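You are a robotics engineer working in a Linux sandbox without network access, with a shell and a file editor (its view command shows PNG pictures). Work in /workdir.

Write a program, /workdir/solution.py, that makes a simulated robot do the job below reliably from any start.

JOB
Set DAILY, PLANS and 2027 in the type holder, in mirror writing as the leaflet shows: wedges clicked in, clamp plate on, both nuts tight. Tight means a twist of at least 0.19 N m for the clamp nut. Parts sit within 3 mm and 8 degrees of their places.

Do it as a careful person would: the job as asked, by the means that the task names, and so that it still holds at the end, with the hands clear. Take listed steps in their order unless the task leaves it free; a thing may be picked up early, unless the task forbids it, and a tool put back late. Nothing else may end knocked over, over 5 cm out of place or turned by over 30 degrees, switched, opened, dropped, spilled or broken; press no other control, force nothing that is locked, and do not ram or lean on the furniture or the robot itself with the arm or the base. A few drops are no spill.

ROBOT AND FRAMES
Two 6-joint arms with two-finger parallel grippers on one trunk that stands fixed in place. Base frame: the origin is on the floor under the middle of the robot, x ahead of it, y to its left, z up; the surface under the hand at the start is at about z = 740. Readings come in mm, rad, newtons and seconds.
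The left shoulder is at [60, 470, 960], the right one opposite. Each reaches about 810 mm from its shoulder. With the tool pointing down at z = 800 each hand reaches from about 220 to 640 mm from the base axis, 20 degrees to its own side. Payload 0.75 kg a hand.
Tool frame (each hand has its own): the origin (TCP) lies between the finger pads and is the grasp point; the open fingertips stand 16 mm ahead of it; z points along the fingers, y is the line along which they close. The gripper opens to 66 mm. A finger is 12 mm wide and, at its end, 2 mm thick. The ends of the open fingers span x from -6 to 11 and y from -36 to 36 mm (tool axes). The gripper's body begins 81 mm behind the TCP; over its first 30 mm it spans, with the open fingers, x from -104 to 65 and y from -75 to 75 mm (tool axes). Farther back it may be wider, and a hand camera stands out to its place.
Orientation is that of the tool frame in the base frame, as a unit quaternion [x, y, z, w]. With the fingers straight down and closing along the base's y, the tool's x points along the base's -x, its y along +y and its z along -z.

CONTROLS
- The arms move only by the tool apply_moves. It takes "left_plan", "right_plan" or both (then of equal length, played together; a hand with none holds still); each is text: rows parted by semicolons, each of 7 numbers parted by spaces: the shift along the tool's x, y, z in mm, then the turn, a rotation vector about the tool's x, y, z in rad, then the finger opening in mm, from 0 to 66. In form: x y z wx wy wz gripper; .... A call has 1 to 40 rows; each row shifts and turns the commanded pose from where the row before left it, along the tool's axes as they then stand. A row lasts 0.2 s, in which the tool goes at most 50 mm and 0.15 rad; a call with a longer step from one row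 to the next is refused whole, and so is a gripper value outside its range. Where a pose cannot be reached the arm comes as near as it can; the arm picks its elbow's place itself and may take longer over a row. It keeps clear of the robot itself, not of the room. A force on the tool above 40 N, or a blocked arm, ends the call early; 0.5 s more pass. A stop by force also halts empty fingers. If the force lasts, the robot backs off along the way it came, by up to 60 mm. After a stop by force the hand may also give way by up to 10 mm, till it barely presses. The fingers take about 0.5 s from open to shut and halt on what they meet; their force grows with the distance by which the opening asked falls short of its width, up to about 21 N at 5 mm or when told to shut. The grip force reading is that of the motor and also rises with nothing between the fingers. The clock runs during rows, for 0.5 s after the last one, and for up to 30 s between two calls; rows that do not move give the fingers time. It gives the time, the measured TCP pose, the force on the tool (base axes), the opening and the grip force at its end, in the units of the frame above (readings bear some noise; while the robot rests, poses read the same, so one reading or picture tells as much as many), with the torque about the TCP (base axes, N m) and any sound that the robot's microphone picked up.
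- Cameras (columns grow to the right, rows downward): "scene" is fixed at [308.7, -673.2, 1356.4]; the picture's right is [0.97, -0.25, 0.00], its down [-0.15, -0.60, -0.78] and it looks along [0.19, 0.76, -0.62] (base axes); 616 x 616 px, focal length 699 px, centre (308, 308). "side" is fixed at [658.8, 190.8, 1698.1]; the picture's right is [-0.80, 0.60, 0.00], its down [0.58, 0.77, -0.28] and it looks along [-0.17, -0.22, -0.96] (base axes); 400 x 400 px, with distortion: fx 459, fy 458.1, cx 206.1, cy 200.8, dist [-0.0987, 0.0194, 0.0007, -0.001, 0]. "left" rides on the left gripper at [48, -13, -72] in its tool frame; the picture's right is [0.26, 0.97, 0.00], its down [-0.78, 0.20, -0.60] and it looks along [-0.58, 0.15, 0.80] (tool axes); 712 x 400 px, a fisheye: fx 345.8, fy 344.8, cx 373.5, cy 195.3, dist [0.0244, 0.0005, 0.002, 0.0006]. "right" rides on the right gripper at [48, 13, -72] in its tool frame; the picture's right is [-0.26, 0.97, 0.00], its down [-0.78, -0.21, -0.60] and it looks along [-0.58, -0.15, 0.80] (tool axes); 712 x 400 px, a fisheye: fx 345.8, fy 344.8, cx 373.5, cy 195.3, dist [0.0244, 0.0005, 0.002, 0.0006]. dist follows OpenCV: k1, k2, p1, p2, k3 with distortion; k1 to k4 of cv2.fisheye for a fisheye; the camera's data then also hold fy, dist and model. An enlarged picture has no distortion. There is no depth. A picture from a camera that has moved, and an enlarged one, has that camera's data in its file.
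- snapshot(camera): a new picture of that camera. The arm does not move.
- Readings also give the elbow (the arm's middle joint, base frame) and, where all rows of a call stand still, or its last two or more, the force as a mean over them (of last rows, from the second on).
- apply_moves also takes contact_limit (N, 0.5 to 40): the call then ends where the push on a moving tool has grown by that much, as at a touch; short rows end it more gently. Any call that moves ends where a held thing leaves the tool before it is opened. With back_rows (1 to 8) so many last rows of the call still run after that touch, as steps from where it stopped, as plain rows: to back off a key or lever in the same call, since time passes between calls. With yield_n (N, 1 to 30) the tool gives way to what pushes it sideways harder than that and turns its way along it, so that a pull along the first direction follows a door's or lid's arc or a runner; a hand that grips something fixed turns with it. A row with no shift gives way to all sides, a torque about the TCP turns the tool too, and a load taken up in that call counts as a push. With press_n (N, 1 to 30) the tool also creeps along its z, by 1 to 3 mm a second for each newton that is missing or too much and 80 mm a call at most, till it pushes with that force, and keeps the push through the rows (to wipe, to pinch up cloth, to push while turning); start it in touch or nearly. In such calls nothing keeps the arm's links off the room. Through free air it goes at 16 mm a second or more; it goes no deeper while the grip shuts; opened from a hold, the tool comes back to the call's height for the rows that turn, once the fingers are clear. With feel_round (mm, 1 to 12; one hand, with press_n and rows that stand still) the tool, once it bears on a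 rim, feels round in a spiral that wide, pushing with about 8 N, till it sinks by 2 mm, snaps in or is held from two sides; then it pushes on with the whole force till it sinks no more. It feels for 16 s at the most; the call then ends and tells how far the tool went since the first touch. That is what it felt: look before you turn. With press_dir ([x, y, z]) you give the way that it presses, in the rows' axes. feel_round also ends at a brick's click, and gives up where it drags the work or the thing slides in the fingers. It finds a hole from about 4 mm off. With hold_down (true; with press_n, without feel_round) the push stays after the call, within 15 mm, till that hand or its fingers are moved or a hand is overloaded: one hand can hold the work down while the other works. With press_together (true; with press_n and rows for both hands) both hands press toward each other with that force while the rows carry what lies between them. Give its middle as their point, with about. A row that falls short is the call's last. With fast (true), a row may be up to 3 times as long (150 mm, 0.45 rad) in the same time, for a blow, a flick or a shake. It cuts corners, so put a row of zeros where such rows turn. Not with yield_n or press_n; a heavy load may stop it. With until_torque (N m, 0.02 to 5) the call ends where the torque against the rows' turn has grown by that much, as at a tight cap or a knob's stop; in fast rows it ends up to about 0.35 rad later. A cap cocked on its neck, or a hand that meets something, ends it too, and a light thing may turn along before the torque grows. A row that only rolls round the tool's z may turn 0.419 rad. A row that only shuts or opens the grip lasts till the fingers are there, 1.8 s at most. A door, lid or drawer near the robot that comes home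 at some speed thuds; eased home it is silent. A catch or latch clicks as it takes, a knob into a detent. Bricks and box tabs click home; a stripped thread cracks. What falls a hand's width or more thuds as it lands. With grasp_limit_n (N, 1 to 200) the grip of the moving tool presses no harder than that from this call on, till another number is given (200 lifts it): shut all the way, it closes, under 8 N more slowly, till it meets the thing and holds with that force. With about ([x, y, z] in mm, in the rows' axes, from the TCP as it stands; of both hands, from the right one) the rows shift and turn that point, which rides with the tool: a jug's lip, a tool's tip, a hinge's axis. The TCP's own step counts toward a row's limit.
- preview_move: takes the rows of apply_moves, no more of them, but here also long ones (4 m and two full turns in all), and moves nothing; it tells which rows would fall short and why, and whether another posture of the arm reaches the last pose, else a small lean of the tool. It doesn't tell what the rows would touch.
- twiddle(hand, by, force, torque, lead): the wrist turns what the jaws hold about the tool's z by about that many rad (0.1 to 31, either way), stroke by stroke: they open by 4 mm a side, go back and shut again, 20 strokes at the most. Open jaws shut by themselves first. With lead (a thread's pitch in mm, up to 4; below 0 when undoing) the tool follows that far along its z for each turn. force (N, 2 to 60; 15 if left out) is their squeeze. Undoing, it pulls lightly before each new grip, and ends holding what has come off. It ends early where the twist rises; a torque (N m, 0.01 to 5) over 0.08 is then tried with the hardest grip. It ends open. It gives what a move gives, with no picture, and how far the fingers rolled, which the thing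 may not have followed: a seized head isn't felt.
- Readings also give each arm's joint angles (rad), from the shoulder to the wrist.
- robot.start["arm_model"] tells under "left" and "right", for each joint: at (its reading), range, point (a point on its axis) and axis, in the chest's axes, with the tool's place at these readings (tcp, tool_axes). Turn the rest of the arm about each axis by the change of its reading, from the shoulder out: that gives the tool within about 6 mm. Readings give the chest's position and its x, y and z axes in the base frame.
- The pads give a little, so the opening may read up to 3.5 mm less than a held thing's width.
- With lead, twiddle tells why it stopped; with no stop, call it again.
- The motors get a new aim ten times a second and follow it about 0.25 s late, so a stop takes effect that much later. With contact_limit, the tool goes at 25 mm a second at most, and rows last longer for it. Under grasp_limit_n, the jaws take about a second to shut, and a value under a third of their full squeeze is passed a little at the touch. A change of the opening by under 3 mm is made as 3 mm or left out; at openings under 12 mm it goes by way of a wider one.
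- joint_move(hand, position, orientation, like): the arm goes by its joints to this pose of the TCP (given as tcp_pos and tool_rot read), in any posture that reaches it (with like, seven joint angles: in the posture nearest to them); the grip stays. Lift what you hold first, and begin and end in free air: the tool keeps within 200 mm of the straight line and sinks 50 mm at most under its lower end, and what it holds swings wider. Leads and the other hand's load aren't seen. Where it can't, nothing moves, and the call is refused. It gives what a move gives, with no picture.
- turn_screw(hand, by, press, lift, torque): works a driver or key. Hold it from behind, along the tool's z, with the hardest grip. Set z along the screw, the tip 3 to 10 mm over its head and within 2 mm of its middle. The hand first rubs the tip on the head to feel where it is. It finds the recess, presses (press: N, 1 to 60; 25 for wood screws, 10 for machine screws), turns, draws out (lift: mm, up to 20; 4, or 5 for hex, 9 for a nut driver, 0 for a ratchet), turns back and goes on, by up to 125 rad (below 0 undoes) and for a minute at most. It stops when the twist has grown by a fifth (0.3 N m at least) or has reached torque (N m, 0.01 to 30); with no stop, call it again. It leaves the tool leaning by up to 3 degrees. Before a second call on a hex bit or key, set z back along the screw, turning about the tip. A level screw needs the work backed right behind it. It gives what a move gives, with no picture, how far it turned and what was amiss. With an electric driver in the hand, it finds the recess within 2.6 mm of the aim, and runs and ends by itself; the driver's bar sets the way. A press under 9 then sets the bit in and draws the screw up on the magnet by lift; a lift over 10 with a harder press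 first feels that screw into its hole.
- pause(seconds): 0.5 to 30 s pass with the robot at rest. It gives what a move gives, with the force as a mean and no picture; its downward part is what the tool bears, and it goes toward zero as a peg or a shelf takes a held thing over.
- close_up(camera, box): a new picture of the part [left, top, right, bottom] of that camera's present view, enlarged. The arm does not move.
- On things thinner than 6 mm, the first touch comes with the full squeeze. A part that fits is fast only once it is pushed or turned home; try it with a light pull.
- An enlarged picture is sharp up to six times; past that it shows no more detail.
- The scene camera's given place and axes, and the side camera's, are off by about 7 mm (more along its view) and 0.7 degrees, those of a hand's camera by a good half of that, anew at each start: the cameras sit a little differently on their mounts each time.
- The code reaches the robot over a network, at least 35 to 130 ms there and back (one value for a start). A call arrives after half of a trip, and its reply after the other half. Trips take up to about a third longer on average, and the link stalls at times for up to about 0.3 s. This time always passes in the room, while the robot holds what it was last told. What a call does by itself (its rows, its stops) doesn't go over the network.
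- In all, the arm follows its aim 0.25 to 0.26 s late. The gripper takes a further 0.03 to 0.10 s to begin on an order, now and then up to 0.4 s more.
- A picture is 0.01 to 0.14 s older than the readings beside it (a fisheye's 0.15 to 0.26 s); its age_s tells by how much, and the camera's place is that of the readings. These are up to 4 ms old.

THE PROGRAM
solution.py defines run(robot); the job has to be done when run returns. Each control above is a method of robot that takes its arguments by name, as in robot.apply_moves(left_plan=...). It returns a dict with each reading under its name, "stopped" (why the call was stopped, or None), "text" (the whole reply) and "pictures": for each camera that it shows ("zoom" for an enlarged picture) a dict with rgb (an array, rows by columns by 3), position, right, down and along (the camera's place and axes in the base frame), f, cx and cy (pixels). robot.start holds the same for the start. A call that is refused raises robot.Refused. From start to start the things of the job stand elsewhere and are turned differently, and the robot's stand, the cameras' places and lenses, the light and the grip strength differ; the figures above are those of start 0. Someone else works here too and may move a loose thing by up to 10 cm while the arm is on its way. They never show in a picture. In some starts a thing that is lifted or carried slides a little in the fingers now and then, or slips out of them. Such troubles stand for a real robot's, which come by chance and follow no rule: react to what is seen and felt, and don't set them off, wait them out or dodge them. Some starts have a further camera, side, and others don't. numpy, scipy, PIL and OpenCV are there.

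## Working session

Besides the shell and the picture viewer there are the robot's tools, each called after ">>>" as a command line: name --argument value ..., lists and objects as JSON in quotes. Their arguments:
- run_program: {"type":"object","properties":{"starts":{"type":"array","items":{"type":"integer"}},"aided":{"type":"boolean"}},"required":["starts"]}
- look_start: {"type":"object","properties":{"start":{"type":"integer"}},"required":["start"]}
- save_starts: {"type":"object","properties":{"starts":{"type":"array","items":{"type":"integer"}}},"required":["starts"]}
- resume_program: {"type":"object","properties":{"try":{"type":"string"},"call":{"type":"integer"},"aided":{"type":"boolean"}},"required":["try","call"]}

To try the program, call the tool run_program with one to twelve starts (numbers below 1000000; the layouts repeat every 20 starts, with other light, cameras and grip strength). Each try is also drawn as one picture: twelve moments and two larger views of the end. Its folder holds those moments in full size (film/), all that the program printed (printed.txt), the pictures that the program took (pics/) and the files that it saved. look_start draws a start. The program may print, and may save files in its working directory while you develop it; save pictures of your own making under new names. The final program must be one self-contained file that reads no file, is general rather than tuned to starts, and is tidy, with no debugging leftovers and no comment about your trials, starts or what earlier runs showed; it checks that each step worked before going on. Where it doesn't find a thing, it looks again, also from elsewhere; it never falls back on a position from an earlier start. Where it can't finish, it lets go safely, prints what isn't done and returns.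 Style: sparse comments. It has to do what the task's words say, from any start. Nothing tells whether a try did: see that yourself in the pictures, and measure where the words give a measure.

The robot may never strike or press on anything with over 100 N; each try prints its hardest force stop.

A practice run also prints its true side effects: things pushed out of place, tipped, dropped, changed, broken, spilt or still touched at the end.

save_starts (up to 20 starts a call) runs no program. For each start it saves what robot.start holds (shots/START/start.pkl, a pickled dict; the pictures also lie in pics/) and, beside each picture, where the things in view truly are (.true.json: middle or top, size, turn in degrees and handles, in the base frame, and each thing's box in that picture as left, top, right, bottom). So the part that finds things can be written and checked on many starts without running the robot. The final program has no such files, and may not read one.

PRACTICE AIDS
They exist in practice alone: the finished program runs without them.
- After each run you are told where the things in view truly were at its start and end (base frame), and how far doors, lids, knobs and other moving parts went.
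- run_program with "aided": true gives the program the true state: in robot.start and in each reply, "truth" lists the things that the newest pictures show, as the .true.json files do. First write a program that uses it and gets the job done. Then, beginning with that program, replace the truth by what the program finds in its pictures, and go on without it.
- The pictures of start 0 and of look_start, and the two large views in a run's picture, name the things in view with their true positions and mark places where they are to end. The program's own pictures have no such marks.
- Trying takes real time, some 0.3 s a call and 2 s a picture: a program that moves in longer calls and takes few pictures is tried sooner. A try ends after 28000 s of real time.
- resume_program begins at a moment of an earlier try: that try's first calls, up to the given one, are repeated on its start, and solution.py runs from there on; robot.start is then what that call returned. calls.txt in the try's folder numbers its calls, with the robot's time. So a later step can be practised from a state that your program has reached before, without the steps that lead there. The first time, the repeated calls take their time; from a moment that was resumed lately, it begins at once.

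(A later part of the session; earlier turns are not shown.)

```bash
cd /workdir && cat src/b_vision.py
```

```text
# What may cover a spot in a picture; an outline is looked for under everything up to its own level.
FITTED, HELD, FINGER = 1, 2, 3


class Edges:
    """Points along edges, each with its direction and the side on which the even face lies."""

    def __init__(self, segments, step, shade, level, bars=None):
        X, along, inward, hiding = [], [], [], []
        for a, b, *flag in segments:
            a, b = np.array(a, float), np.array(b, float)
            length = np.linalg.norm(b - a)
            n, d = max(1, int(round(length / step))), (b - a) / length
            X += [a + (b - a) * (k + 0.5) / n for k in range(n)]
            along += [d] * n
            inward += [[-d[1], d[0], 0]] * n
            hiding += [bool(flag)] * n
        self.X, self.along, self.inward, self.hiding = map(np.array, (X, along, inward, hiding))
        self.shade, self.level, self.bars = shade, level, bars

    def in_sight(self, eye):
        if self.bars is None:
            return np.ones(len(self.X), bool)
        ray = eye - self.X
        behind = (ray * self.inward).sum(1) < 0
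        ray = np.where(np.abs(ray) < 1e-9, 1e-9, ray)[:, None]
        a, b = (self.bars[:, 0] + 0.05 - self.X[:, None]) / ray, (self.bars[:, 1] - 0.05 - self.X[:, None]) / ray
        blocked = (np.maximum(a, b).min(2) > np.maximum(np.minimum(a, b).max(2), 0)).any(1)
        return np.where(self.hiding, behind, ~blocked)


def loop(points, z):
    points = [(x, y, z) for x, y in points]
    return list(zip(points, points[1:] + points[:1]))


def rectangle(x0, x1, y0, y1):
    return np.array([(x0, y0), (x1, y0), (x1, y1), (x0, y1)], float)


def circle(x, y, r, n=24):
    a = np.arange(n) * 2 * np.pi / n
    return np.c_[np.cos(a), np.sin(a)] * r / np.cos(np.pi / n) + [x, y]


def holder_model(bevel=0.95, side=68.6, end=92.6, bed=-54.8):
    rails = [(-side, -45 - CHANNEL), (-45 + CHANNEL, -CHANNEL), (CHANNEL, 45 - CHANNEL), (45 + CHANNEL, side)]
    bars = [(a, b, Y_STOP, Y_END, RAIL) for a, b in rails]
    bars += [(-side, side, Y_END, end, RAIL), (-side - 0.5, side + 0.5, -end - 0.5, bed, BED)]
    segments = []
    for x0, x1, y0, y1, z in bars:
        segments += loop(rectangle(x0 + bevel, x1 - bevel, y0 + bevel, y1 - bevel), z)
    segments += loop(rectangle(-side + 0.5, side - 0.5, bed, Y_STOP - bevel), STOP)
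    for x, _ in ROWS:
        outline = rectangle(x - CHANNEL, x + CHANNEL, Y_STOP, Y_END)
        segments += loop(outline, FLOOR)
        for k, (a, b) in enumerate(loop(outline, 0)):
            z = (RAIL if k else STOP) - bevel
            segments.append(((*a[:2], z), (*b[:2], z), 'hiding'))
    bars.append((-side, side, bed, Y_STOP, STOP))
    return Edges(segments, 2.5, 'light', 0, np.array([[(x0, y0, 0), (x1, y1, z)] for x0, x1, y0, y1, z in bars], float))


HOLDER = holder_model()


def tone(rgb, name):
    r, g, b = np.moveaxis(rgb.astype(np.float32), -1, 0)
    return {'light': lambda: 0.3 * r + 0.5 * g + 0.2 * b, 'grey': lambda: np.minimum(np.minimum(r, g), b),
            'red': lambda: np.maximum(r - 1.6 * g + 0.4 * b, 0), 'green': lambda: np.maximum(g - r + 15, 0)}[name]()


def lattice(counts, step):
    return np.moveaxis(np.mgrid[-counts[0]:counts[0] + 1, -counts[1]:counts[1] + 1], 0, -1) * step


def raised(points, z):
    return np.concatenate([points, np.full(points.shape[:-1] + (1,), z)], -1)


class Kind:
    """A sort of part: its box, and the bright outline on top by which it is found."""

    def __init__(self, name, size, top, shade, enough, outlines, period=2 * np.pi):
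        self.name, self.size, self.top, self.shade, self.period = name, np.array(size, float), top, shade, period
        self.glare = 1e-3 if name in ('wedge', 'plate') else 0.5
        self.enough, self.plain = enough, 0.85 if size[1] < 50 else 0.7
        self.outlines = []
        for k, points in enumerate(outlines):
            anticlockwise = cv2.contourArea(points.astype(np.float32), True) > 0
            self.outlines.append(points if anticlockwise == (k == 0) else points[::-1])
        self.segments = np.array([s for o in self.outlines for s in loop(o, top)])
        self.edges = Edges(self.segments, 1.0 if size[1] < 50 else 2.0, shade, HELD)
        self.reach = self.size[:2] / 2 + (-1.3 if name in GLYPHS else 2.5)
        self.step = 0.7 if size[1] < 50 else 2.0
        self.counts = (self.reach / self.step).astype(int)
        self.grid = lattice(self.counts, self.step).reshape(-1, 2)
        canvas = np.zeros((1400, 1400), np.float32)
        cv2.fillPoly(canvas, [np.round(o[:, ::-1] * 10 + 700).astype(np.int32) for o in self.outlines], 1.0)
        self.area, self.centroid = canvas.sum() / 100, (np.argwhere(canvas).mean(0) - 700) / 10
        self.pattern = ndi.map_coordinates(cv2.GaussianBlur(canvas, (0, 0), 5), (self.grid * 10 + 700).T, order=1)

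    def corners(self, pad=0.0):
        half = self.size[:2] / 2 + pad
        rim = rectangle(-half[0], half[0], -half[1], half[1])
        rim = np.vstack([np.linspace(a, b, 4, endpoint=False) for a, b in zip(rim, np.roll(rim, -1, 0))])
        return np.vstack([raised(rim, z) for z in (0, self.top)])


KINDS = {name: Kind(name, (25, 25 if name.isdigit() else 20, 29), 31.0, 'light', 0.75,
                    [np.array(part.split(), float).reshape(-1, 2) / 10 for part in text.split('/')],
                    np.pi if name in 'INS0' else 2 * np.pi) for name, text in GLYPHS.items()}
KINDS['wedge'] = Kind('wedge', (25, 22, 16), 16.0, 'red', 0.62, [rectangle(-12.5, 12.5, -11, 11)], np.pi)
KINDS['nut'] = Kind('nut', (24, 24, 10), 10.0, 'grey', 0.6, [circle(0, 0, 12, 48), circle(0, 0, 3.1, 16)], 1e-6)
KINDS['plate'] = Kind('plate', (64, 124, 4), 4.0, 'green', 0.6,
                      [rectangle(-31.9, 31.9, -61.9, 61.9), circle(14, 44, 3.7), circle(14, -44, 3.7)])
KNOB = np.array([2.0, 0.0])


def likeness(samples, pattern, seen=None):
    weight = np.ones(samples.shape) if seen is None else seen.astype(float)
    total = weight.sum(-1, keepdims=True) + 1e-9
    a = (samples - (samples * weight).sum(-1, keepdims=True) / total) * weight
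    b = (pattern - (pattern * weight).sum(-1, keepdims=True) / total) * weight
    return (a * b).sum(-1) / np.sqrt((a * a).sum(-1) * (b * b).sum(-1) + 1e-6)


class View:
    """A picture, its camera's pose in the holder's frame, and a mask of what is covered in it."""

    def __init__(self, picture, camera):
        self.picture, self.camera = picture, camera
        self.covered = np.zeros(picture['rgb'].shape[:2], np.uint8)
        self.tones = {}

    def tone(self, name):
        if name not in self.tones:
            self.tones[name] = tone(self.picture['rgb'], name)
        return self.tones[name]

    def pixels(self, X, T=np.eye(4)):
        p = self.picture
        x, y, z = np.moveaxis(apply(inv(self.camera) @ T, X), -1, 0)
        if p.get('model') == 'fisheye':
            r = np.hypot(x, y) + 1e-9
            t = np.arctan2(r, z)
            scale = t * np.polyval([*p['dist'][::-1], 1], t * t) / r
        else:
            scale = 1 / np.maximum(z, 1e-3)
        return np.stack([p['cx'] + p['f'] * x * scale, p['cy'] + p.get('fy', p['f']) * y * scale], -1) - 0.5

    def sample(self, image, u, outside=None):
        if outside is None:
            return ndi.map_coordinates(image, [u[..., 1], u[..., 0]], order=1, mode='nearest')
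        return ndi.map_coordinates(image, [u[..., 1], u[..., 0]], order=0, cval=outside)

    def seen(self, u, level=HELD):
        return self.sample(self.covered, u, FINGER) <= level

    def cover(self, X, T, level):
        u = np.clip(self.pixels(X, T), -4000, 4000).astype(np.int32)
        self.covered = np.maximum(self.covered, cv2.fillConvexPoly(np.zeros_like(self.covered), cv2.convexHull(u), level))

    def cover_fingers(self, tool, opening):
        for sign in (-1, 1):
            corners = np.array([(24, 60, -52), (22, 25, -45), (7, 1, 17), (6, -0.5, 17), (-7, -0.5, 17),
                                (-32, 2, -50), (-20, 70, -50), (24, 60, -52)], float)
            corners[:, 1] = sign * (corners[:, 1] + opening / 2)
            X = np.vstack([np.linspace(a, b, 10) for a, b in zip(corners, corners[1:])])
            outline = [np.clip(self.pixels(X, tool), -4000, 4000).astype(np.int32)]
            cv2.fillPoly(self.covered, outline, FINGER)
            cv2.polylines(self.covered, outline, True, FINGER, int(self.picture['f'] / 35))

    def plan(self, shade, z, centre, half, scale):
        """The picture as seen from above at a height; rows run along x and columns along y."""
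        steps = np.arange(-half, half, 1 / scale)
        X = np.stack([*np.meshgrid(centre[0] + steps, centre[1] + steps, indexing='ij'),
                      np.full((len(steps),) * 2, z)], -1)
        u = self.pixels(X)
        return self.sample(self.tone(shade), u), self.seen(u), X

    def profiles(self, edges, T, offsets, reach):
        """For each edge point in view, how much each offset along its normal looks like the end of the even face."""
        keep = edges.in_sight((inv(T) @ self.camera)[:3, 3]) & self.seen(self.pixels(edges.X, T), edges.level)
        X = edges.X[keep]
        u = self.pixels(X, T)
        t = self.pixels(X + 0.2 * edges.along[keep], T) - u
        t /= np.linalg.norm(t, axis=1, keepdims=True) + 1e-9
        n = np.c_[-t[:, 1], t[:, 0]]
        n *= np.sign(((u - self.pixels(X + 0.2 * edges.inward[keep], T)) * n).sum(1, keepdims=True))
        line = u[:, None] + n[:, None] * offsets[:, None]
        values = sum(self.sample(self.tone(edges.shade), line + k * t[:, None]) for k in (-1.5, 0, 1.5)) / 3
        slope = ndi.gaussian_filter1d(values, 1.2, axis=1, order=1) * 2
        inside = np.roll(values, 6, 1)
        strength, full = (-slope, 0.08) if edges.bars is None else (np.abs(slope), 0.03)
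        strength = strength / (inside + 25)
        before = np.roll(ndi.maximum_filter1d(np.abs(slope), 6, axis=1), 8, 1) / (inside + 25)
        a, c = np.roll(strength, 1, 1), np.roll(strength, -1, 1)
        peak = (strength >= a) & (strength > c)
        seen = self.seen(line, edges.level)
        usable = seen & (np.abs(offsets) <= reach) & (inside > 0.3 * np.percentile(values[seen] if seen.any() else 0, 90))
        score = np.clip((strength - 1.2 * before - 0.008) / full, 0, 1) * peak * usable
        exact = offsets + 0.25 * (a - c) / np.minimum(a - 2 * strength + c, -1e-9)
        return X, u, n, np.where(peak, exact, offsets), score

    def fit(self, outlines, T, prior, reach, glare=1e-3):
        """Refines a pose on edges, which glare may widen by about so many pixels.
        Returns the pose, its covariance, and the number and share of points that agree."""
        information, d = np.linalg.inv(block_diag(prior, glare ** 2)), np.zeros(7)
        steps = np.diag([0.01] * 3 + [1e-4] * 3 + [0.01])
        for k, radius in enumerate([reach] + [r for r in (10, 7, 5, 3.5, 2.5, 2.5) if r < reach]):
            offsets = np.arange(-radius - 7, radius + 3.1, 0.5)
            X, u, n, exact, score = map(np.concatenate, zip(*(self.profiles(edges, T @ twist(d[:6]), offsets, radius)
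                                                              for edges in outlines)))
            if len(X) < 10:
                return T, prior, 0, 0.0
            expected, width = np.full(len(u), d[6]), radius / 2
            if k == 0 and reach > 6:
                expected, width = n @ best_shift(n, offsets, score, reach), 4.0
            best = np.arange(len(u)), (score * np.exp(-0.5 * ((offsets - expected[:, None]) / width) ** 2)).argmax(1)
            found, trust, error = u + n * exact[best][:, None], score[best], expected - exact[best]

            def residual(e):
                return ((self.pixels(X, T @ twist(e[:6])) - found) * n).sum(1) + e[6]
            for _ in range(3):
                r = residual(d)
                J = np.stack([(residual(d + s) - r) / s.sum() for s in steps], 1)
                w = trust / (1 + (error / (0.7 * width)) ** 2) ** 2 / max(3.0, width ** 2)
                total = (J.T * w) @ J + information
                d = d - np.linalg.solve(total, (J.T * w) @ r + information @ d)
                error = residual(d)
        agree = (np.abs(error) < 1.2) & (trust > 0.3)
        return T @ twist(d[:6]), np.linalg.inv(total)[:6, :6], int(agree.sum()), agree.mean()

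    def likeness(self, kind, T):
        u = self.pixels(raised(kind.grid, kind.top), T)
        seen = self.seen(u)
        return likeness(self.sample(self.tone(kind.shade), u), kind.pattern, seen) if seen.mean() > 0.25 else 0.0

    def refine(self, kind, T, prior, reach=10):
        """The pose of a part near T, and how like the part the picture is there."""
        T = self.fit([kind.edges], T, prior, reach, kind.glare)[0]
        return T, self.likeness(kind, T)

    def locate(self, kind, T, prior, radius):
        """As refine, for a part that may lie up to a radius (mm) to the side of T."""
        n = int(radius / kind.step)
        u = self.pixels(raised(lattice(kind.counts + n, kind.step), kind.top), T)
        image, seen = (sliding_window_view(a, 2 * kind.counts + 1).reshape((2 * n + 1) ** 2, -1)
                       for a in (self.sample(self.tone(kind.shade), u), self.seen(u)))
        best = (likeness(image, kind.pattern, seen) * (seen.mean(1) > 0.25)).argmax()
        return self.refine(kind, T @ shift(*lattice((n, n), kind.step).reshape(-1, 2)[best]), prior)

    def detect(self, kinds, centre, half, base=0.0):
        """Upright parts of kinds that share a tone and a height, as (kind, pose, likeness)."""
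        shade, scale = kinds[0].shade, 2.0
        image, seen, X = self.plan(shade, base + kinds[0].top, centre, half, scale)
        size = int(scale * (8 + min(kinds[0].size[:2]))) | 1
        local = cv2.dilate(image, np.ones((size, size), np.uint8))
        mask = (image > 0.6 * local) & (local > 45) & seen
        _, _, stats, centroids = cv2.connectedComponentsWithStats(mask.astype(np.uint8))
        found = []
        for area, (column, row) in zip(stats[1:, 4] / scale ** 2, centroids[1:]):
            middle, guesses = X[0, 0, :2] + np.array([row, column]) / scale, []
            for kind in (k for k in kinds if 0.55 < area / k.area < 1.6):
                yaws = np.arange(-kind.period / 2, kind.period / 2, 0.08)
                turns = np.array([rotm([0, 0, a])[:2, :2] for a in yaws])
                points = np.einsum('aij,nj->ain', turns, kind.grid - kind.centroid) + (middle - X[0, 0, :2])[:, None]
                scores = likeness(ndi.map_coordinates(image, np.moveaxis(points, 1, 0) * scale, order=1), kind.pattern)
                for k in {scores.argmax(), (scores.argmax() + len(yaws) // 2) % len(yaws)}:
                    guesses.append((scores[k], kind, flat(*(middle - turns[k] @ kind.centroid), base, yaws[k])))
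            guesses = sorted((g for g in guesses if g[0] > 0.55), key=lambda g: -g[0])[:3]
            fits = [(kind, *self.refine(kind, T, spread(2, 2, 4, 0.01, 0.01, 0.1), 6)) for _, kind, T in guesses]
            found += sorted((f for f in fits if f[2] > f[0].plain), key=lambda f: -f[2])[:1]
        return found

    def find_holder(self, centre, half=190):
        """The pose at which a bright rectangle of the holder's size lies on a dark ground, or None."""
        image, seen, X = self.plan('light', RAIL, centre, half, 0.5)
        image, seen = np.log(image + 10) * seen, seen.astype(np.float32)
        grid = np.moveaxis(np.mgrid[-130:131:2, -130:131:2], 0, -1)
        found = []
        for yaw in np.radians(np.arange(-30, 31, 3)):
            local = grid @ rotm([0, 0, yaw])[:2, :2]
            score = 0
            for axis, sign in ((0, -1), (0, 1), (1, -1), (1, 1)):
                beyond = sign * local[..., axis] - HALF_SIZE[axis]
                band = (np.abs(beyond) < 10) & (np.abs(local[..., 1 - axis]) < HALF_SIZE[1 - axis])
                inner, outer = ((band & side).astype(np.float32) for side in (beyond < 0, beyond > 0))
                a, n, b, m = (cv2.filter2D(i, -1, k / k.sum(), borderType=cv2.BORDER_CONSTANT)
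                              for k in (inner, outer) for i in (image, seen))
                score = score + (a / (n + 1e-3) - b / (m + 1e-3)) * np.clip(3 * np.minimum(n, m), 0, 1)
            best = np.unravel_index(score.argmax(), score.shape)
            found.append((score[best], flat(*X[best][:2], 0, yaw)))
        T = max(found, key=lambda f: f[0])[1]
        T, _, count, share = self.fit([HOLDER], T, spread(6, 6, 8, 0.04, 0.04, 0.05), 10)
        self.last = count, share
        return flat(*T[:2, 3], 0, yaw_of(T)) if count > 150 and share > 0.45 else None


def best_shift(normals, offsets, score, reach):
    score = ndi.gaussian_filter1d(ndi.maximum_filter1d(score, 5, axis=1), 2.5, axis=1)
    shifts = np.mgrid[-reach:reach + 1, -reach:reach + 1].reshape(2, -1).T
    index = np.clip(np.round((shifts @ normals.T - offsets[0]) * 2).astype(int), 0, len(offsets) - 1)
    votes = score[np.arange(len(normals)), index].sum(1)
    return shifts[(votes * (1 - 0.15 * (shifts ** 2).sum(1) / reach ** 2)).argmax()]


def stated_pose(picture):
    R = Rotation.from_matrix(np.stack([picture[k] for k in ('right', 'down', 'along')], 1)).as_matrix()
    return pose(R, picture['position'])
```

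```bash
cd /workdir && cat src/c_arm.py
```

```text
JOINTS = [0, 1, 3, 4, 5, 6]
SUBSETS = [np.array([k >> j & 1 for j in range(6)], bool) for k in range(1, 64)]
SCATTER = np.array([1.5, 2.0, 4.0, 3.0, 3.0, 3.0]) * 1e-3
LEARNING = np.array([0.5, 0.6, 0.3, 0.25, 0.25, 0.2])
STIFFNESS = np.array([43, 265, 227, 10.4, 37, 10.4])
STRAIGHT_ELBOW = 0.197
LOCAL_ERROR = spread(1.5, 1.5, 1.5, 0.008, 0.008, 0.008)
MIDDLE = [173, 0, 573, 400]
FINGERTIPS = np.array([0, 0, TIP])


class Interrupted(Failed):
    pass


class Arm:
    """One arm: its kinematics, an estimate of where its hand truly is, and moves that allow for its friction."""

    def __init__(self, robot, side):
        self.robot, self.side, self.sign = robot, side, 1 if side == 'right' else -1
        model, chest = robot.start['arm_model'][side], np.array(robot.start['chest position'])
        self.at, self.limits = np.array(model['at'])[JOINTS], np.array(model['range'])[JOINTS]
        self.points, self.axes = np.array(model['point'])[JOINTS] + chest, np.array(model['axis'])[JOINTS]
        self.axes /= np.linalg.norm(self.axes, axis=1, keepdims=True)
        self.home = pose(Rotation.from_matrix(np.transpose(model['tool_axes'])).as_matrix(), model['tcp'] + chest)
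        self.read(robot.start)
        self.command, self.asked = self.chain(self.q), self.opening
        self.mount = inv(self.command) @ stated_pose(robot.start['pictures'][side])
        # How far a joint's command has to lead it when it rises and when it falls.
        self.rising, self.falling = np.array([[6, -7, -2, 6, 2, 5], [-6, -38, -20, -2, -3, -5]]) * 1e-3
        self.way = np.ones(6)
        # Joint offsets, the holder's place and yaw in the base frame, and a local error of the tool.
        self.state = np.r_[np.zeros(6), WORKSPACE, np.zeros(7)]
        self.cov = block_diag(spread(0.008, 0.008, 0.012, 0.03, 0.025, 0.04), spread(10, 10, 4, 0.03), LOCAL_ERROR)
        self.last_look = self.command
        self.part, self.held, self.calibrated = None, None, False

    def read(self, reply):
        self.reply, self.opening = reply, reply[self.side + '_opening']
        q = np.array(reply[self.side + '_joint angles'])[JOINTS]
        T, J = self.chain(q, True)
        self.q = q + J[:3].T @ np.linalg.solve(J[:3] @ J[:3].T + 1e3 * np.eye(3), reply[self.side + '_tcp_pos'] - T[:3, 3])

    def chain(self, q, jacobian=False):
        T, axes, points = np.eye(4), [], []
        for axis, point, R in zip(self.axes, self.points, rotm(self.axes * (q - self.at)[:, None])):
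            axes.append(T[:3, :3] @ axis)
            points.append(apply(T, point))
            T = T @ pose(R, point - R @ point)
        T = T @ self.home
        return (T, np.vstack([np.cross(axes, T[:3, 3] - points).T, np.transpose(axes)])) if jacobian else T

    def inverse(self, T, q):
        q, weight = np.array(q), np.array([1, 1, 1, 200, 200, 200.0])
        for _ in range(40):
            now, J = self.chain(q, True)
            error, J = weight * np.r_[T[:3, 3] - now[:3, 3], rotv(T[:3, :3] @ now[:3, :3].T)], J * weight[:, None]
            if np.abs(error).max() < 0.005:
                break
            step = np.linalg.solve(J.T @ J + 4 * np.eye(6), J.T @ error)
            q += step * min(1, 0.3 / np.abs(step).max())
            q[2] = max(q[2], STRAIGHT_ELBOW + 0.02)
        return q

    def tool_at(self, q, state=None):
        state = self.state if state is None else state
        return inv(flat(*state[6:10])) @ self.chain(q + state[:6]) @ twist(state[10:])

    @property
    def tool(self):
        return self.tool_at(self.q)

    def solve(self, goal, near=None):
        T, offsets = flat(*self.state[6:10]) @ goal @ inv(twist(self.state[10:])), self.state[:6]
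        if near is not None:
            return self.inverse(T, near + offsets) - offsets
        x, y = (T[:3, 3] - 200 * T[:3, 2] - self.points[0])[:2]
        waist, roll = self.axes[0, 2] * (np.arctan2(y, x) + np.array([0, np.pi - heading_of(T)]))
        q = self.inverse(T, [waist, 0.6, 1.2, 0, 1.2, roll]) - offsets
        return np.r_[q[:5], wrap(q[5])]

    def room(self, goal):
        """How far the arm is from being stretched, from a joint's limit and from a straight wrist (rad)."""
        q = self.solve(goal)
        if np.abs(untwist(inv(goal) @ self.tool_at(q))).max() > 0.1:
            return -1.0
        limit = np.minimum(q - self.limits[:, 0], self.limits[:, 1] - q).min()
        return min(q[2] - STRAIGHT_ELBOW, 3 * limit + 0.25, q[4] + 0.2)

    def send(self, commands, **options):
        rows = []
        for T in commands:
            whole = untwist(inv(self.command) @ T)
            n = int(max(np.linalg.norm(whole[:3]) / 49, np.linalg.norm(whole[3:]) / 0.148)) + 1
            for k in range(n):
                row = np.round(untwist(inv(self.command) @ T) / (n - k), 5)
                self.command = self.command @ twist(row)
                rows.append(' '.join('%.5f' % v for v in row) + ' %.1f' % self.asked)
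        for k in range(0, len(rows), 40):
            self.read(self.robot.apply_moves(**{self.side + '_plan': '; '.join(rows[k:k + 40])}, **options))
            if self.reply['stopped'] or 'out of reach' in self.reply['text']:
                self.command = self.chain(self.at_ease())
                raise Interrupted(self.reply['stopped'] or 'a pose was out of reach')

    def load(self, q):
        """Sag and friction of the two joints at the shoulder grow with the hand's distance from it."""
        lever = np.linalg.norm((self.chain(q)[:3, 3] - self.points[0])[:2]) / 600
        return np.array([lever, lever, 1, 1, 1, 1])

    def at_ease(self):
        return self.q + (self.rising + self.falling) / 2 * self.load(self.q)

    def anchor(self):
        """Makes the commanded pose known exactly, by one absolute move on the spot."""
        q = self.at_ease()
        self.command = self.chain(q)
        orientation = Rotation.from_matrix(self.command[:3, :3]).as_quat()
        self.read(self.robot.joint_move(hand=self.side, position=self.command[:3, 3].tolist(),
                                        orientation=orientation.tolist(), like=np.insert(q, 2, 0).tolist()))

    def follow(self, path, still=0, push=None):
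        """Plays joint angles as rows. Against something, push gives the joints' further leads at the end;
        in free air, what is left of the error corrects the usual leads."""
        if (np.abs(path - self.limits.mean(1)) > np.ptp(self.limits, axis=1) / 2).any():
            raise Failed('a pose is out of reach')
        band = (self.rising - self.falling) / 4
        lead = (self.inverse(self.command, self.q) - self.q) / self.load(self.q)
        lead = np.clip(lead, self.falling + band, self.rising - band)
        commands, before, moved = [], self.q, np.zeros(6, bool)
        for k, q in enumerate(path, 1):
            moving = np.abs(q - before) > 2e-5
            self.way = np.where(moving, np.sign(q - before), self.way)
            lead = np.where(moving, np.where(self.way > 0, self.rising, self.falling), lead)
            commands.append(self.chain(q + lead * self.load(q) + (0 if push is None else push * k / len(path))))
            before, moved = q, moved | moving
        self.send(commands + commands[-1:] * still)
        if push is None:
            change = moved * np.clip(LEARNING * (path[-1] - self.q), -0.008, 0.008)
            self.rising = self.rising + change * (self.way > 0)
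            self.falling = self.falling + change * (self.way < 0)
            crossed = np.maximum(self.falling + 0.003 - self.rising, 0)
            self.rising, self.falling = self.rising + crossed * (self.way < 0), self.falling - crossed * (self.way > 0)

    def line(self, q, goal, pace):
        """Joint angles that take the TCP along a straight line while the wrist's joints turn evenly."""
        start, change = self.tool_at(q)[:3, 3], self.solve(goal) - q
        way = goal[:3, 3] - start
        n = int(max(np.linalg.norm(way) / pace, np.abs(change).max() / 0.1)) + 3
        shares = [s * s * (3 - 2 * s) for s in np.arange(1, n + 1) / n]
        return [self.solve(pose(self.tool_at(q + s * change)[:3, :3], start + s * way), q + s * change) for s in shares]

    def go(self, *goals, pace=22.0):
        path = [self.q]
        for goal in goals:
            path += self.line(path[-1], goal, pace)
        self.follow(path[1:], 1)

    def miss(self, goal, point, q=None):
        now = self.tool if q is None else self.tool_at(q)
        return np.r_[apply(goal, point) - apply(now, point), np.degrees(rotv(goal[:3, :3] @ now[:3, :3].T))]

    def leads_for(self, force, point):
        T, J = self.chain(self.q + self.state[:6], True)
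        force = rotm([0, 0, self.state[9]]) @ force
        return J.T @ np.r_[force, np.cross(T[:3, :3] @ point, force)] / 1000 / STIFFNESS

    def step(self, goal, point, tolerance, force=None):
        """A short move by those joints that are worth moving; tolerance is in mm and degrees at the point.
        A move that is to touch something names the force (N) that the point adds."""
        exact = self.solve(goal, self.q)
        J = np.stack([self.miss(goal, point, exact + 1e-3 * e) for e in np.eye(6)], 1) * 1e3 / np.c_[tolerance]
        options = []
        for subset in SUBSETS:
            q = self.q.copy()
            q[subset] = exact[subset] - np.linalg.lstsq(J[:, subset], J[:, ~subset] @ (q - exact)[~subset], None)[0]
            scatter = subset * SCATTER * np.where((q - self.q) * self.way < 0, 1.6, 1)
            options.append((np.square(J @ (q - exact)).sum() + np.square(J * scatter).sum(), q))
        change = min(options, key=lambda option: option[0])[1] - self.q
        n = int(np.clip(max(np.abs(change).max() / 0.016, np.linalg.norm(force or 0) / 4), 2, 7)) + 1
        self.follow([self.q + change * k / n for k in range(1, n + 1)], 0, force and self.leads_for(force, point))

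    def settle(self, goal, point, tolerance, tries=5):
        for _ in range(tries):
            if (np.abs(self.miss(goal, point)) <= tolerance).all():
                break
            self.step(goal, point, tolerance)
        return np.abs(self.miss(goal, point) / tolerance).max()

    def grip(self, opening):
        self.asked = opening
        self.send([self.command] * 2)

    def roll(self, angle, pace, opening=None, **options):
        """Rolls the hand about its own axis, after any change of the grip. True if the call was stopped."""
        n, before, changing = int(abs(angle) / pace) + 1, self.q[5], opening is not None
        self.asked = opening if changing else self.asked
        rows = ['0 0 0 0 0 %.5f %.1f' % (a, self.asked) for a in [0] * 2 * changing + [angle / n] * n]
        self.read(self.robot.apply_moves(**{self.side + '_plan': '; '.join(rows)}, **options))
        if self.reply['stopped']:
            angle = np.sign(angle) * abs(self.q[5] - before)
        self.command = self.command @ flat(0, 0, 0, angle)
        return bool(self.reply['stopped'])

    def look(self, box=None):
        reply = self.robot.close_up(camera=self.side, box=box) if box else self.robot.snapshot(camera=self.side)
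        picture, now = reply['pictures']['zoom' if box else self.side], self.chain(self.q)
        moved = untwist(inv(self.last_look) @ now)
        kept = np.exp(-0.03 - np.linalg.norm(moved[:3]) / 150 - np.linalg.norm(moved[3:]) / 0.6)
        scale = np.r_[np.ones(10), np.full(6, kept)]
        self.state, self.cov, self.last_look = self.state * scale, self.cov * np.outer(scale, scale), now
        self.cov[6:, 6:] += block_diag(spread(0.3, 0.3, 0, 0.002), (1 - kept ** 2) * LOCAL_ERROR)
        view = View(picture, self.tool @ self.mount)
        view.cover_fingers(self.tool, self.opening)
        return view

    def register(self, view, outlines):
        """Corrects the estimate of the hand's pose by outlines of known place; False if they don't fit the view."""
        steps = np.diag(np.sqrt(np.diag(self.cov))) * 0.01
        J = np.stack([untwist(self.tool @ inv(self.tool_at(self.q, self.state + s))) / s.sum() for s in steps], 1)
        expected = J @ self.cov @ J.T
        per_mm = view.picture['f'] / view.camera[2, 3]
        fits = [view.fit(outlines, np.eye(4), 4 * expected, int(per_mm * mm) + 2)
                for mm in ((4, 10) if np.trace(expected[:2, :2]) < 30 else (10, 18))]
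        T, cov, count, share = max(fits, key=lambda fit: fit[2])
        if count < 60 or share < 0.4:
            return False
        gain = self.cov @ J.T @ np.linalg.inv(expected + 6 * cov + spread(0.15, 0.15, 0.3, 0.006, 0.006, 0.002))
        self.state = self.state + gain @ untwist(T)
        self.cov = (np.eye(16) - gain @ J) @ self.cov
        view.camera = self.tool @ self.mount
        return True

    def calibrate(self, view):
        """Finds the camera's true place on the hand from the two fingertips against a bright ground."""
        self.mount = inv(self.chain(self.q)) @ stated_pose(view.picture)
        view.camera = self.tool @ self.mount
        dark = cv2.GaussianBlur(view.picture['rgb'].max(2), (0, 0), 1)
        level = np.percentile(dark[view.covered > 0], 30)
        dark = (dark < level + 0.2 * (np.median(dark[view.covered == 0]) - level)).astype(np.uint8)
        labels = cv2.connectedComponents(cv2.morphologyEx(dark, cv2.MORPH_OPEN, np.ones((5, 5), np.uint8)))[1]
        tips, found = np.array([(6, s * (self.opening / 2 + 0.2), TIP) for s in (-1, 1)]), []
        for s, tip in zip((-1, 1), tips):
            rows, columns = np.nonzero(labels == view.sample(labels, view.pixels([tip + [-3, 6 * s, -26]], self.tool), 0))
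            k = (rows + 0.5 * s * columns).argmin()
            found.append((columns[k], rows[k]))
        fit = least_squares(lambda d: (view.pixels(tips - d, self.tool) - found).ravel(), np.zeros(3))
        if np.abs(fit.fun).max() > 6 or np.linalg.norm(fit.x) > 12:
            return False
        self.mount, self.calibrated = shift(*fit.x) @ self.mount, True
        view.camera = self.tool @ self.mount
        return True
```

```bash
cd /workdir && sed -n 1,300p src/d_job.py
```

```text
TYPE = [KINDS[name] for name in GLYPHS]
FAMILIES = (TYPE, [KINDS['wedge']], [KINDS['nut']], [KINDS['plate']])
TRAVEL_HEIGHT = 92.0
FINE = np.array([0.8, 0.8, 1.2, 1.5, 1.0, 1.0])
FAIR = np.array([1.5, 1.5, 2.5, 2.0, 2.0, 2.0])
TOUCH = (0, 0, 0)
PLATE_PLACE = flat(0, -56.7, BED, -np.pi / 2)
NUT_SEAT = BED + 4
TIGHT = 0.19
BACK_OF_MAT = 198.0
NEEDED = [name for _, text in ROWS for name in text] + ['wedge'] * 3 + ['plate'] + ['nut'] * 2


class Part:
    def __init__(self, kind, T):
        self.kind, self.pose, self.landmark = kind, T, None
        self.fitted = self.secured = False

    @property
    def xy(self):
        return self.pose[:2, 3]


def grasp(heading, lean, ahead, height, at=(0, 0)):
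    """A tool pose in a part's frame, with the fingertips at a height and a little ahead of a point."""
    a = np.radians(heading)
    return tips_at([at[0] + ahead * np.cos(a), at[1] + ahead * np.sin(a), height], leaning(heading, lean))


def usual_grasp(kind, heading, lean):
    ahead, height, at = {'wedge': (1.5, 9.5, (0, 0)), 'nut': (2, 4.5, (0, 0)), 'plate': (3.5, 9, KNOB)}.get(kind.name, (3, 18, (0, 0)))
    return grasp(heading, lean, ahead, height, at)


def gripped_width(kind, local):
    return 14.0 if kind.name == 'plate' else kind.size[np.abs(local[:2, 1]).argmax()]


def hand_points(opening):
    """Points on the fingers and on the front of the gripper's body, in the tool's frame."""
    edges = [((x, y, TIP), (far_x, far_y, -45)) for x, far_x in ((6, 22), (0, 0), (-6, -32)) for y, far_y in ((0, 0), (2, 25))]
    edges += [((x, 25, -45), (x, 62, -52)) for x in (-20, 0, 22)]
    finger = np.vstack([np.linspace(a, b, 9) for a, b in edges]) + [0, opening / 2, 0]
    body = raised(np.moveaxis(np.mgrid[-104:66:13, -75:76:15], 0, -1).reshape(-1, 2), -81.0)
    return np.vstack([finger, finger * [1, -1, 1], body])


class Job:
    def __init__(self, robot):
        self.robot = robot
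        self.right, self.left = Arm(robot, 'right'), Arm(robot, 'left')
        self.parts, self.rows = [], [[] for _ in ROWS]

    def other(self, arm):
        return self.left if arm is self.right else self.right

    # Getting about and seeing

    def viewpoint(self, arm, x, y, z):
        return tips_at([x, y, z], leaning(90 * arm.sign, 33))

    def travel(self, arm, goal):
        """Up, across and down to a pose of the tool."""
        now = arm.tool
        height = max(TRAVEL_HEIGHT, min(now[2, 3], goal[2, 3]))
        arm.go(*[shift(z=height - T[2, 3]) @ T for T in (now, goal) if T[2, 3] < height - 3], goal)

    def approach(self, arm, goal, opening):
        """As travel, but directly where the hand is close by already."""
        arm.asked = opening
        if np.linalg.norm((arm.tool - goal)[:2, 3]) < 30:
            arm.go(goal)
        else:
            self.travel(arm, goal)

    def park(self, arm):
        goal = self.viewpoint(arm, -70, -290 * arm.sign, 140)
        if np.linalg.norm(arm.tool[:3, 3] - goal[:3, 3]) > 40:
            self.travel(arm, goal)
            arm.anchor()

    def look(self, arm, box=None):
        view = arm.look(box)
        for part in self.parts:
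            if part.fitted:
                view.cover(part.kind.corners(1.5), part.pose, FITTED)
        if arm.part:
            view.cover(arm.part.kind.corners(3), arm.tool @ arm.held, HELD)
        return view

    def register(self, arm, view):
        return arm.register(view, [HOLDER] + [part.landmark for part in self.parts if part.landmark])

    def check(self, arm):
        """Takes the hand's pose from the holder, and that of what it holds from the same picture."""
        view = self.look(arm)
        known = self.register(arm, view)
        if arm.part:
            kind = arm.part.kind
            turn = 0.03 if kind.period > 1 else 0.001
            T, alike = view.locate(kind, arm.tool @ arm.held, spread(2, 2, 3, 0.03, 0.02, turn), 6)
            if alike < kind.enough:
                raise Failed('%s is not in the hand as it was taken' % kind.name)
            arm.held = inv(arm.tool) @ T
        if not known:
            raise Failed('the holder is not where it was')
        return view

    def take_bearings(self, arm):
        self.park(self.other(arm))
        arm.asked = 44
        if arm.calibrated:
            self.travel(arm, self.viewpoint(arm, 0, -15 * arm.sign, 110))
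            if self.register(arm, self.look(arm)):
                return
        for x, y in ((-10, -30), (-40, 40), (-30, -110), (50, -80), (-100, 0)):
            self.travel(arm, self.viewpoint(arm, x, y * arm.sign, 170))
            found = arm.look().find_holder([x, y * arm.sign])
            if found is None:
                continue
            holder = flat(*arm.state[6:10]) @ found
            arm.state[6:10] = *holder[:3, 3], yaw_of(holder)
            arm.cov[6:10, 6:10] += spread(8, 8, 0, 0.03) * arm.calibrated
            for x in (0, 12, -12):
                arm.go(self.viewpoint(arm, x, -15 * arm.sign, 100))
                if arm.calibrated or arm.calibrate(arm.look([243, 20, 503, 280])):
                    if self.register(arm, self.look(arm)):
                        return
        raise Failed('the type holder was not found')

    def note(self, view, centre, half, base=0.0):
        for family in FAMILIES:
            for kind, T, _ in view.detect(family, centre, half, base):
                near = [p for p in self.parts if np.linalg.norm(p.xy - T[:2, 3]) < 15]
                if T[0, 3] < BACK_OF_MAT and not any(p.fitted and p.kind is kind for p in near):
                    self.parts = [p for p in self.parts if p.fitted or p not in near]
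                    on_holder = (np.abs(T[:2, 3]) < HALF_SIZE).all()
                    self.parts.append(Part(kind, flat(*T[:2, 3], T[2, 3] * on_holder, yaw_of(T))))

    def missing(self):
        names = [part.kind.name for part in self.parts]
        return [name for name in sorted(set(NEEDED)) if names.count(name) < NEEDED.count(name)]

    def survey(self, arm, spots):
        self.park(self.other(arm))
        arm.asked = 66
        for x, y in spots:
            self.travel(arm, self.viewpoint(arm, x, -y * arm.sign, 150))
            self.note(arm.look(MIDDLE), [x, -y * arm.sign], 150, 0.0 if y > 60 else FLOOR + 4)

    def take_stock(self):
        """Finds the holder and all loose parts afresh, looking farther afield for any that are missing."""
        self.parts = [part for part in self.parts if part.fitted]
        for arm in (self.left, self.right):
            self.take_bearings(arm)
            self.survey(arm, ((-12, 190), (-12, 285), (115, 215)))
        for spots in (((0, 30), (80, 90), (-100, 70)), ((-100, 210), (-90, 340), (20, 380), (115, 330))):
            for arm in (self.right, self.left):
                if self.missing():
                    self.survey(arm, spots)
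        if self.missing():
            raise Failed('%s not found' % ', '.join(self.missing()))

    def measure(self, view, part):
        """Where a fitted part lies, or None if it isn't seen at its place."""
        T, alike = view.locate(part.kind, part.pose, spread(2, 2, 2, 0.01, 0.01, 0.04), 8)
        return T if alike > part.kind.enough else None

    # Taking and letting go

    def clearance(self, tool, opening, ignore):
        """By how much the hand stays above the mat, the holder, the leaflet and the parts."""
        X = apply(tool, hand_points(opening))
        ground = np.maximum(0, 2.5 * (X[:, 0] - BACK_OF_MAT))
        boxes = [(p.pose, p.kind.size[:2] / 2, p.pose[2, 3] + max(p.kind.top, 16)) for p in self.parts if p is not ignore]
        boxes += [(flat(*(a + b)[:2] / 2), (b - a)[:2] / 2, b[2]) for a, b in HOLDER.bars]
        for T, half, top in boxes + [(flat(*stud), np.array([3, 3]), STUD_TOP) for stud in STUDS]:
            ground = np.maximum(ground, top * (np.abs(apply(inv(T), X)[:, :2]) < half + 2).all(1))
        return (X[:, 2] - ground).min()

    def opening_for(self, arm, part, T, local):
        """The widest useful opening with which a grasp of the part at T is reached without touching anything."""
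        width = gripped_width(part.kind, local)
        if arm.room(T @ local) > 0.42:
            return next((width + gap for gap in (21, 15, 10) if self.clearance(T @ local, width + gap, part) > 0.5), None)

    def fetch(self, name, options):
        """Picks up a loose part by the first arm and grasp that work; if none does, it is moved to a better place."""
        parts = sorted((p for p in self.parts if p.kind.name == name and not p.fitted), key=lambda p: p.xy[1])
        for _ in range(4):
            for part in parts:
                part.pose = flat(*part.pose[:3, 3], wrap(yaw_of(part.pose), part.kind.period))
                for arm, local in options(part):
                    if self.opening_for(arm, part, part.pose, local):
                        return arm, part, local
            self.relocate(parts[0])
        raise Failed('%s lies where it cannot be taken' % name)

    def free_place(self, arm, part, held):
        """A clear spot on the mat where the arm can put the part down, as nearly square to the holder as may be."""
        spots = [(x, -y * arm.sign) for x in range(-45, 125, 15) for y in range(145, 335, 15)]
        spots.sort(key=lambda xy: np.linalg.norm(np.subtract(xy, [0, -220 * arm.sign])))
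        reach = np.linalg.norm(part.kind.size[:2]) / 2
        for gap in (20, 10):
            clear = [xy for xy in spots if all(
                np.linalg.norm(np.maximum(np.abs(apply(inv(p.pose), [*xy, 0])[:2]) - p.kind.size[:2] / 2, 0)) > reach + gap
                for p in self.parts if p is not part) and abs(xy[1]) > HALF_SIZE[1] + reach + gap]
            for yaw in np.radians(sorted(range(-180, 180, 30), key=abs)):
                for T in (flat(*xy, 0, yaw) for xy in clear[::max(1, len(clear) // 12)]):
                    if self.opening_for(arm, part, T, inv(held)):
                        return T

    def put_down(self, arm):
        part = arm.part
        T = self.free_place(arm, part, arm.held)
        if T is None:
            raise Failed('there is no place to put %s down' % part.kind.name)
        goal = T @ inv(arm.held)
        self.travel(arm, shift(z=36) @ goal)
        arm.settle(shift(z=14) @ goal, FINGERTIPS, FAIR, 2)
        for z in (4, -1):
            arm.step(shift(z=z) @ goal, FINGERTIPS, FAIR, TOUCH)
        self.release(arm, T, arm.opening + 12, 40)
        part.fitted = False

    def relocate(self, part):
        options = []
        for arm in (self.right, self.left):
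            for local in (usual_grasp(part.kind, heading, lean) for heading in (0, 90, 180, 270) for lean in (28, 14, 0)):
                if self.opening_for(arm, part, part.pose, local):
                    T = self.free_place(arm, part, inv(local))
                    if T is not None:
                        turn = abs(wrap(yaw_of(T), part.kind.period))
                        options.append((turn - 0.2 * min(arm.room(part.pose @ local), 1), len(options), arm, local))
        if not options:
            raise Failed('%s is out of reach' % part.kind.name)
        arm, local = min(options)[2:]
        self.pick(arm, part, local)
        self.put_down(arm)

    def recover(self):
        """Frees both hands and finds out again where everything is."""
        for arm in (self.right, self.left):
            if arm.opening < 5:
                arm.part = None
            if arm.tool[2, 3] < TRAVEL_HEIGHT - 10:
                if not arm.part and 5 < arm.opening < 32:
                    arm.grip(arm.opening + 10)
                arm.go(shift(z=TRAVEL_HEIGHT - arm.tool[2, 3]) @ arm.tool, pace=10)
            arm.anchor()
            if arm.part:
                self.put_down(arm)
        self.rows = [[part for part in row if part.fitted] for row in self.rows]
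        self.take_stock()

    def pick(self, arm, part, local):
        kind, width = part.kind, gripped_width(part.kind, local)
        self.park(self.other(arm))
        arm.asked = 36 if part.fitted else self.opening_for(arm, part, part.pose, local)
        self.travel(arm, shift(z=max(32, 50 - apply(local, FINGERTIPS)[2])) @ part.pose @ local)
        view = self.check(arm) if part.fitted else self.look(arm)
        turn = 0.05 if kind.period > 1 else 0.001
        T, alike = view.locate(kind, part.pose, spread(3, 3, 5, 0.01, 0.01, turn), 8 if part.fitted else 20)
        if alike < kind.plain:
            raise Failed('%s is not where it was' % kind.name)
        part.pose = flat(*T[:2, 3], FLOOR if part.fitted else T[2, 3], yaw_of(T))
        goal = part.pose @ local
        arm.settle(shift(z=20) @ goal, FINGERTIPS, FAIR * 1.3, 3)
        arm.step(shift(z=3) @ goal, FINGERTIPS, FAIR)
        arm.settle(goal, FINGERTIPS, np.array([1.4, 1.4, 1.5 if kind in TYPE else 1.2, 2, 2, 2]), 4)
        held = inv(arm.tool) @ part.pose
        arm.grip(0)
        if not width - 4.5 < arm.opening < width + 1.5:
            raise Failed('no grip on %s' % kind.name)
        if kind.name not in ('nut', 'plate'):
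            axis = np.abs(held[1, :2]).argmax()
            across = held[:3, axis] * np.sign(held[1, axis])
            held[:3, :3] = rotm(np.cross(across, [0, 1, 0])) @ held[:3, :3]
        middle = apply(held, [*(KNOB if kind.name == 'plate' else (0, 0)), apply(local, FINGERTIPS)[2]])
        arm.part, arm.held, part.fitted, part.landmark = part, shift(y=-middle[1]) @ held, False, None

    def release(self, arm, T, opening, rise=35):
        part = arm.part
        arm.grip(opening)
        arm.part, part.pose, part.fitted = None, T, True
        arm.go(shift(z=rise) @ arm.tool, pace=10)

    # The channels

    def lower_into_channel(self, arm, x, y, nudge=0.0):
        """Dips one edge of the held part into the channel, brings it to the rail and levels the part there.
        With a nudge, the part comes down that far short of y and first finds what stands ahead of it."""
        def tilted(dx, dy, z):
            return shift(x - CHANNEL + dx, y + dy, z) @ twist([0, 0, 0, 0, -0.12, 0]) @ shift(x=12.5) @ inv(arm.held)

        def edge():
            return apply(arm.held, [-12.5, 0, 0])
        self.travel(arm, tilted(3.5, -nudge, 56))
        self.check(arm)
        arm.settle(tilted(3.5, -nudge, 49), edge(), FAIR * [1.3, 1.3, 2, 1, 1, 1], 3)
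```

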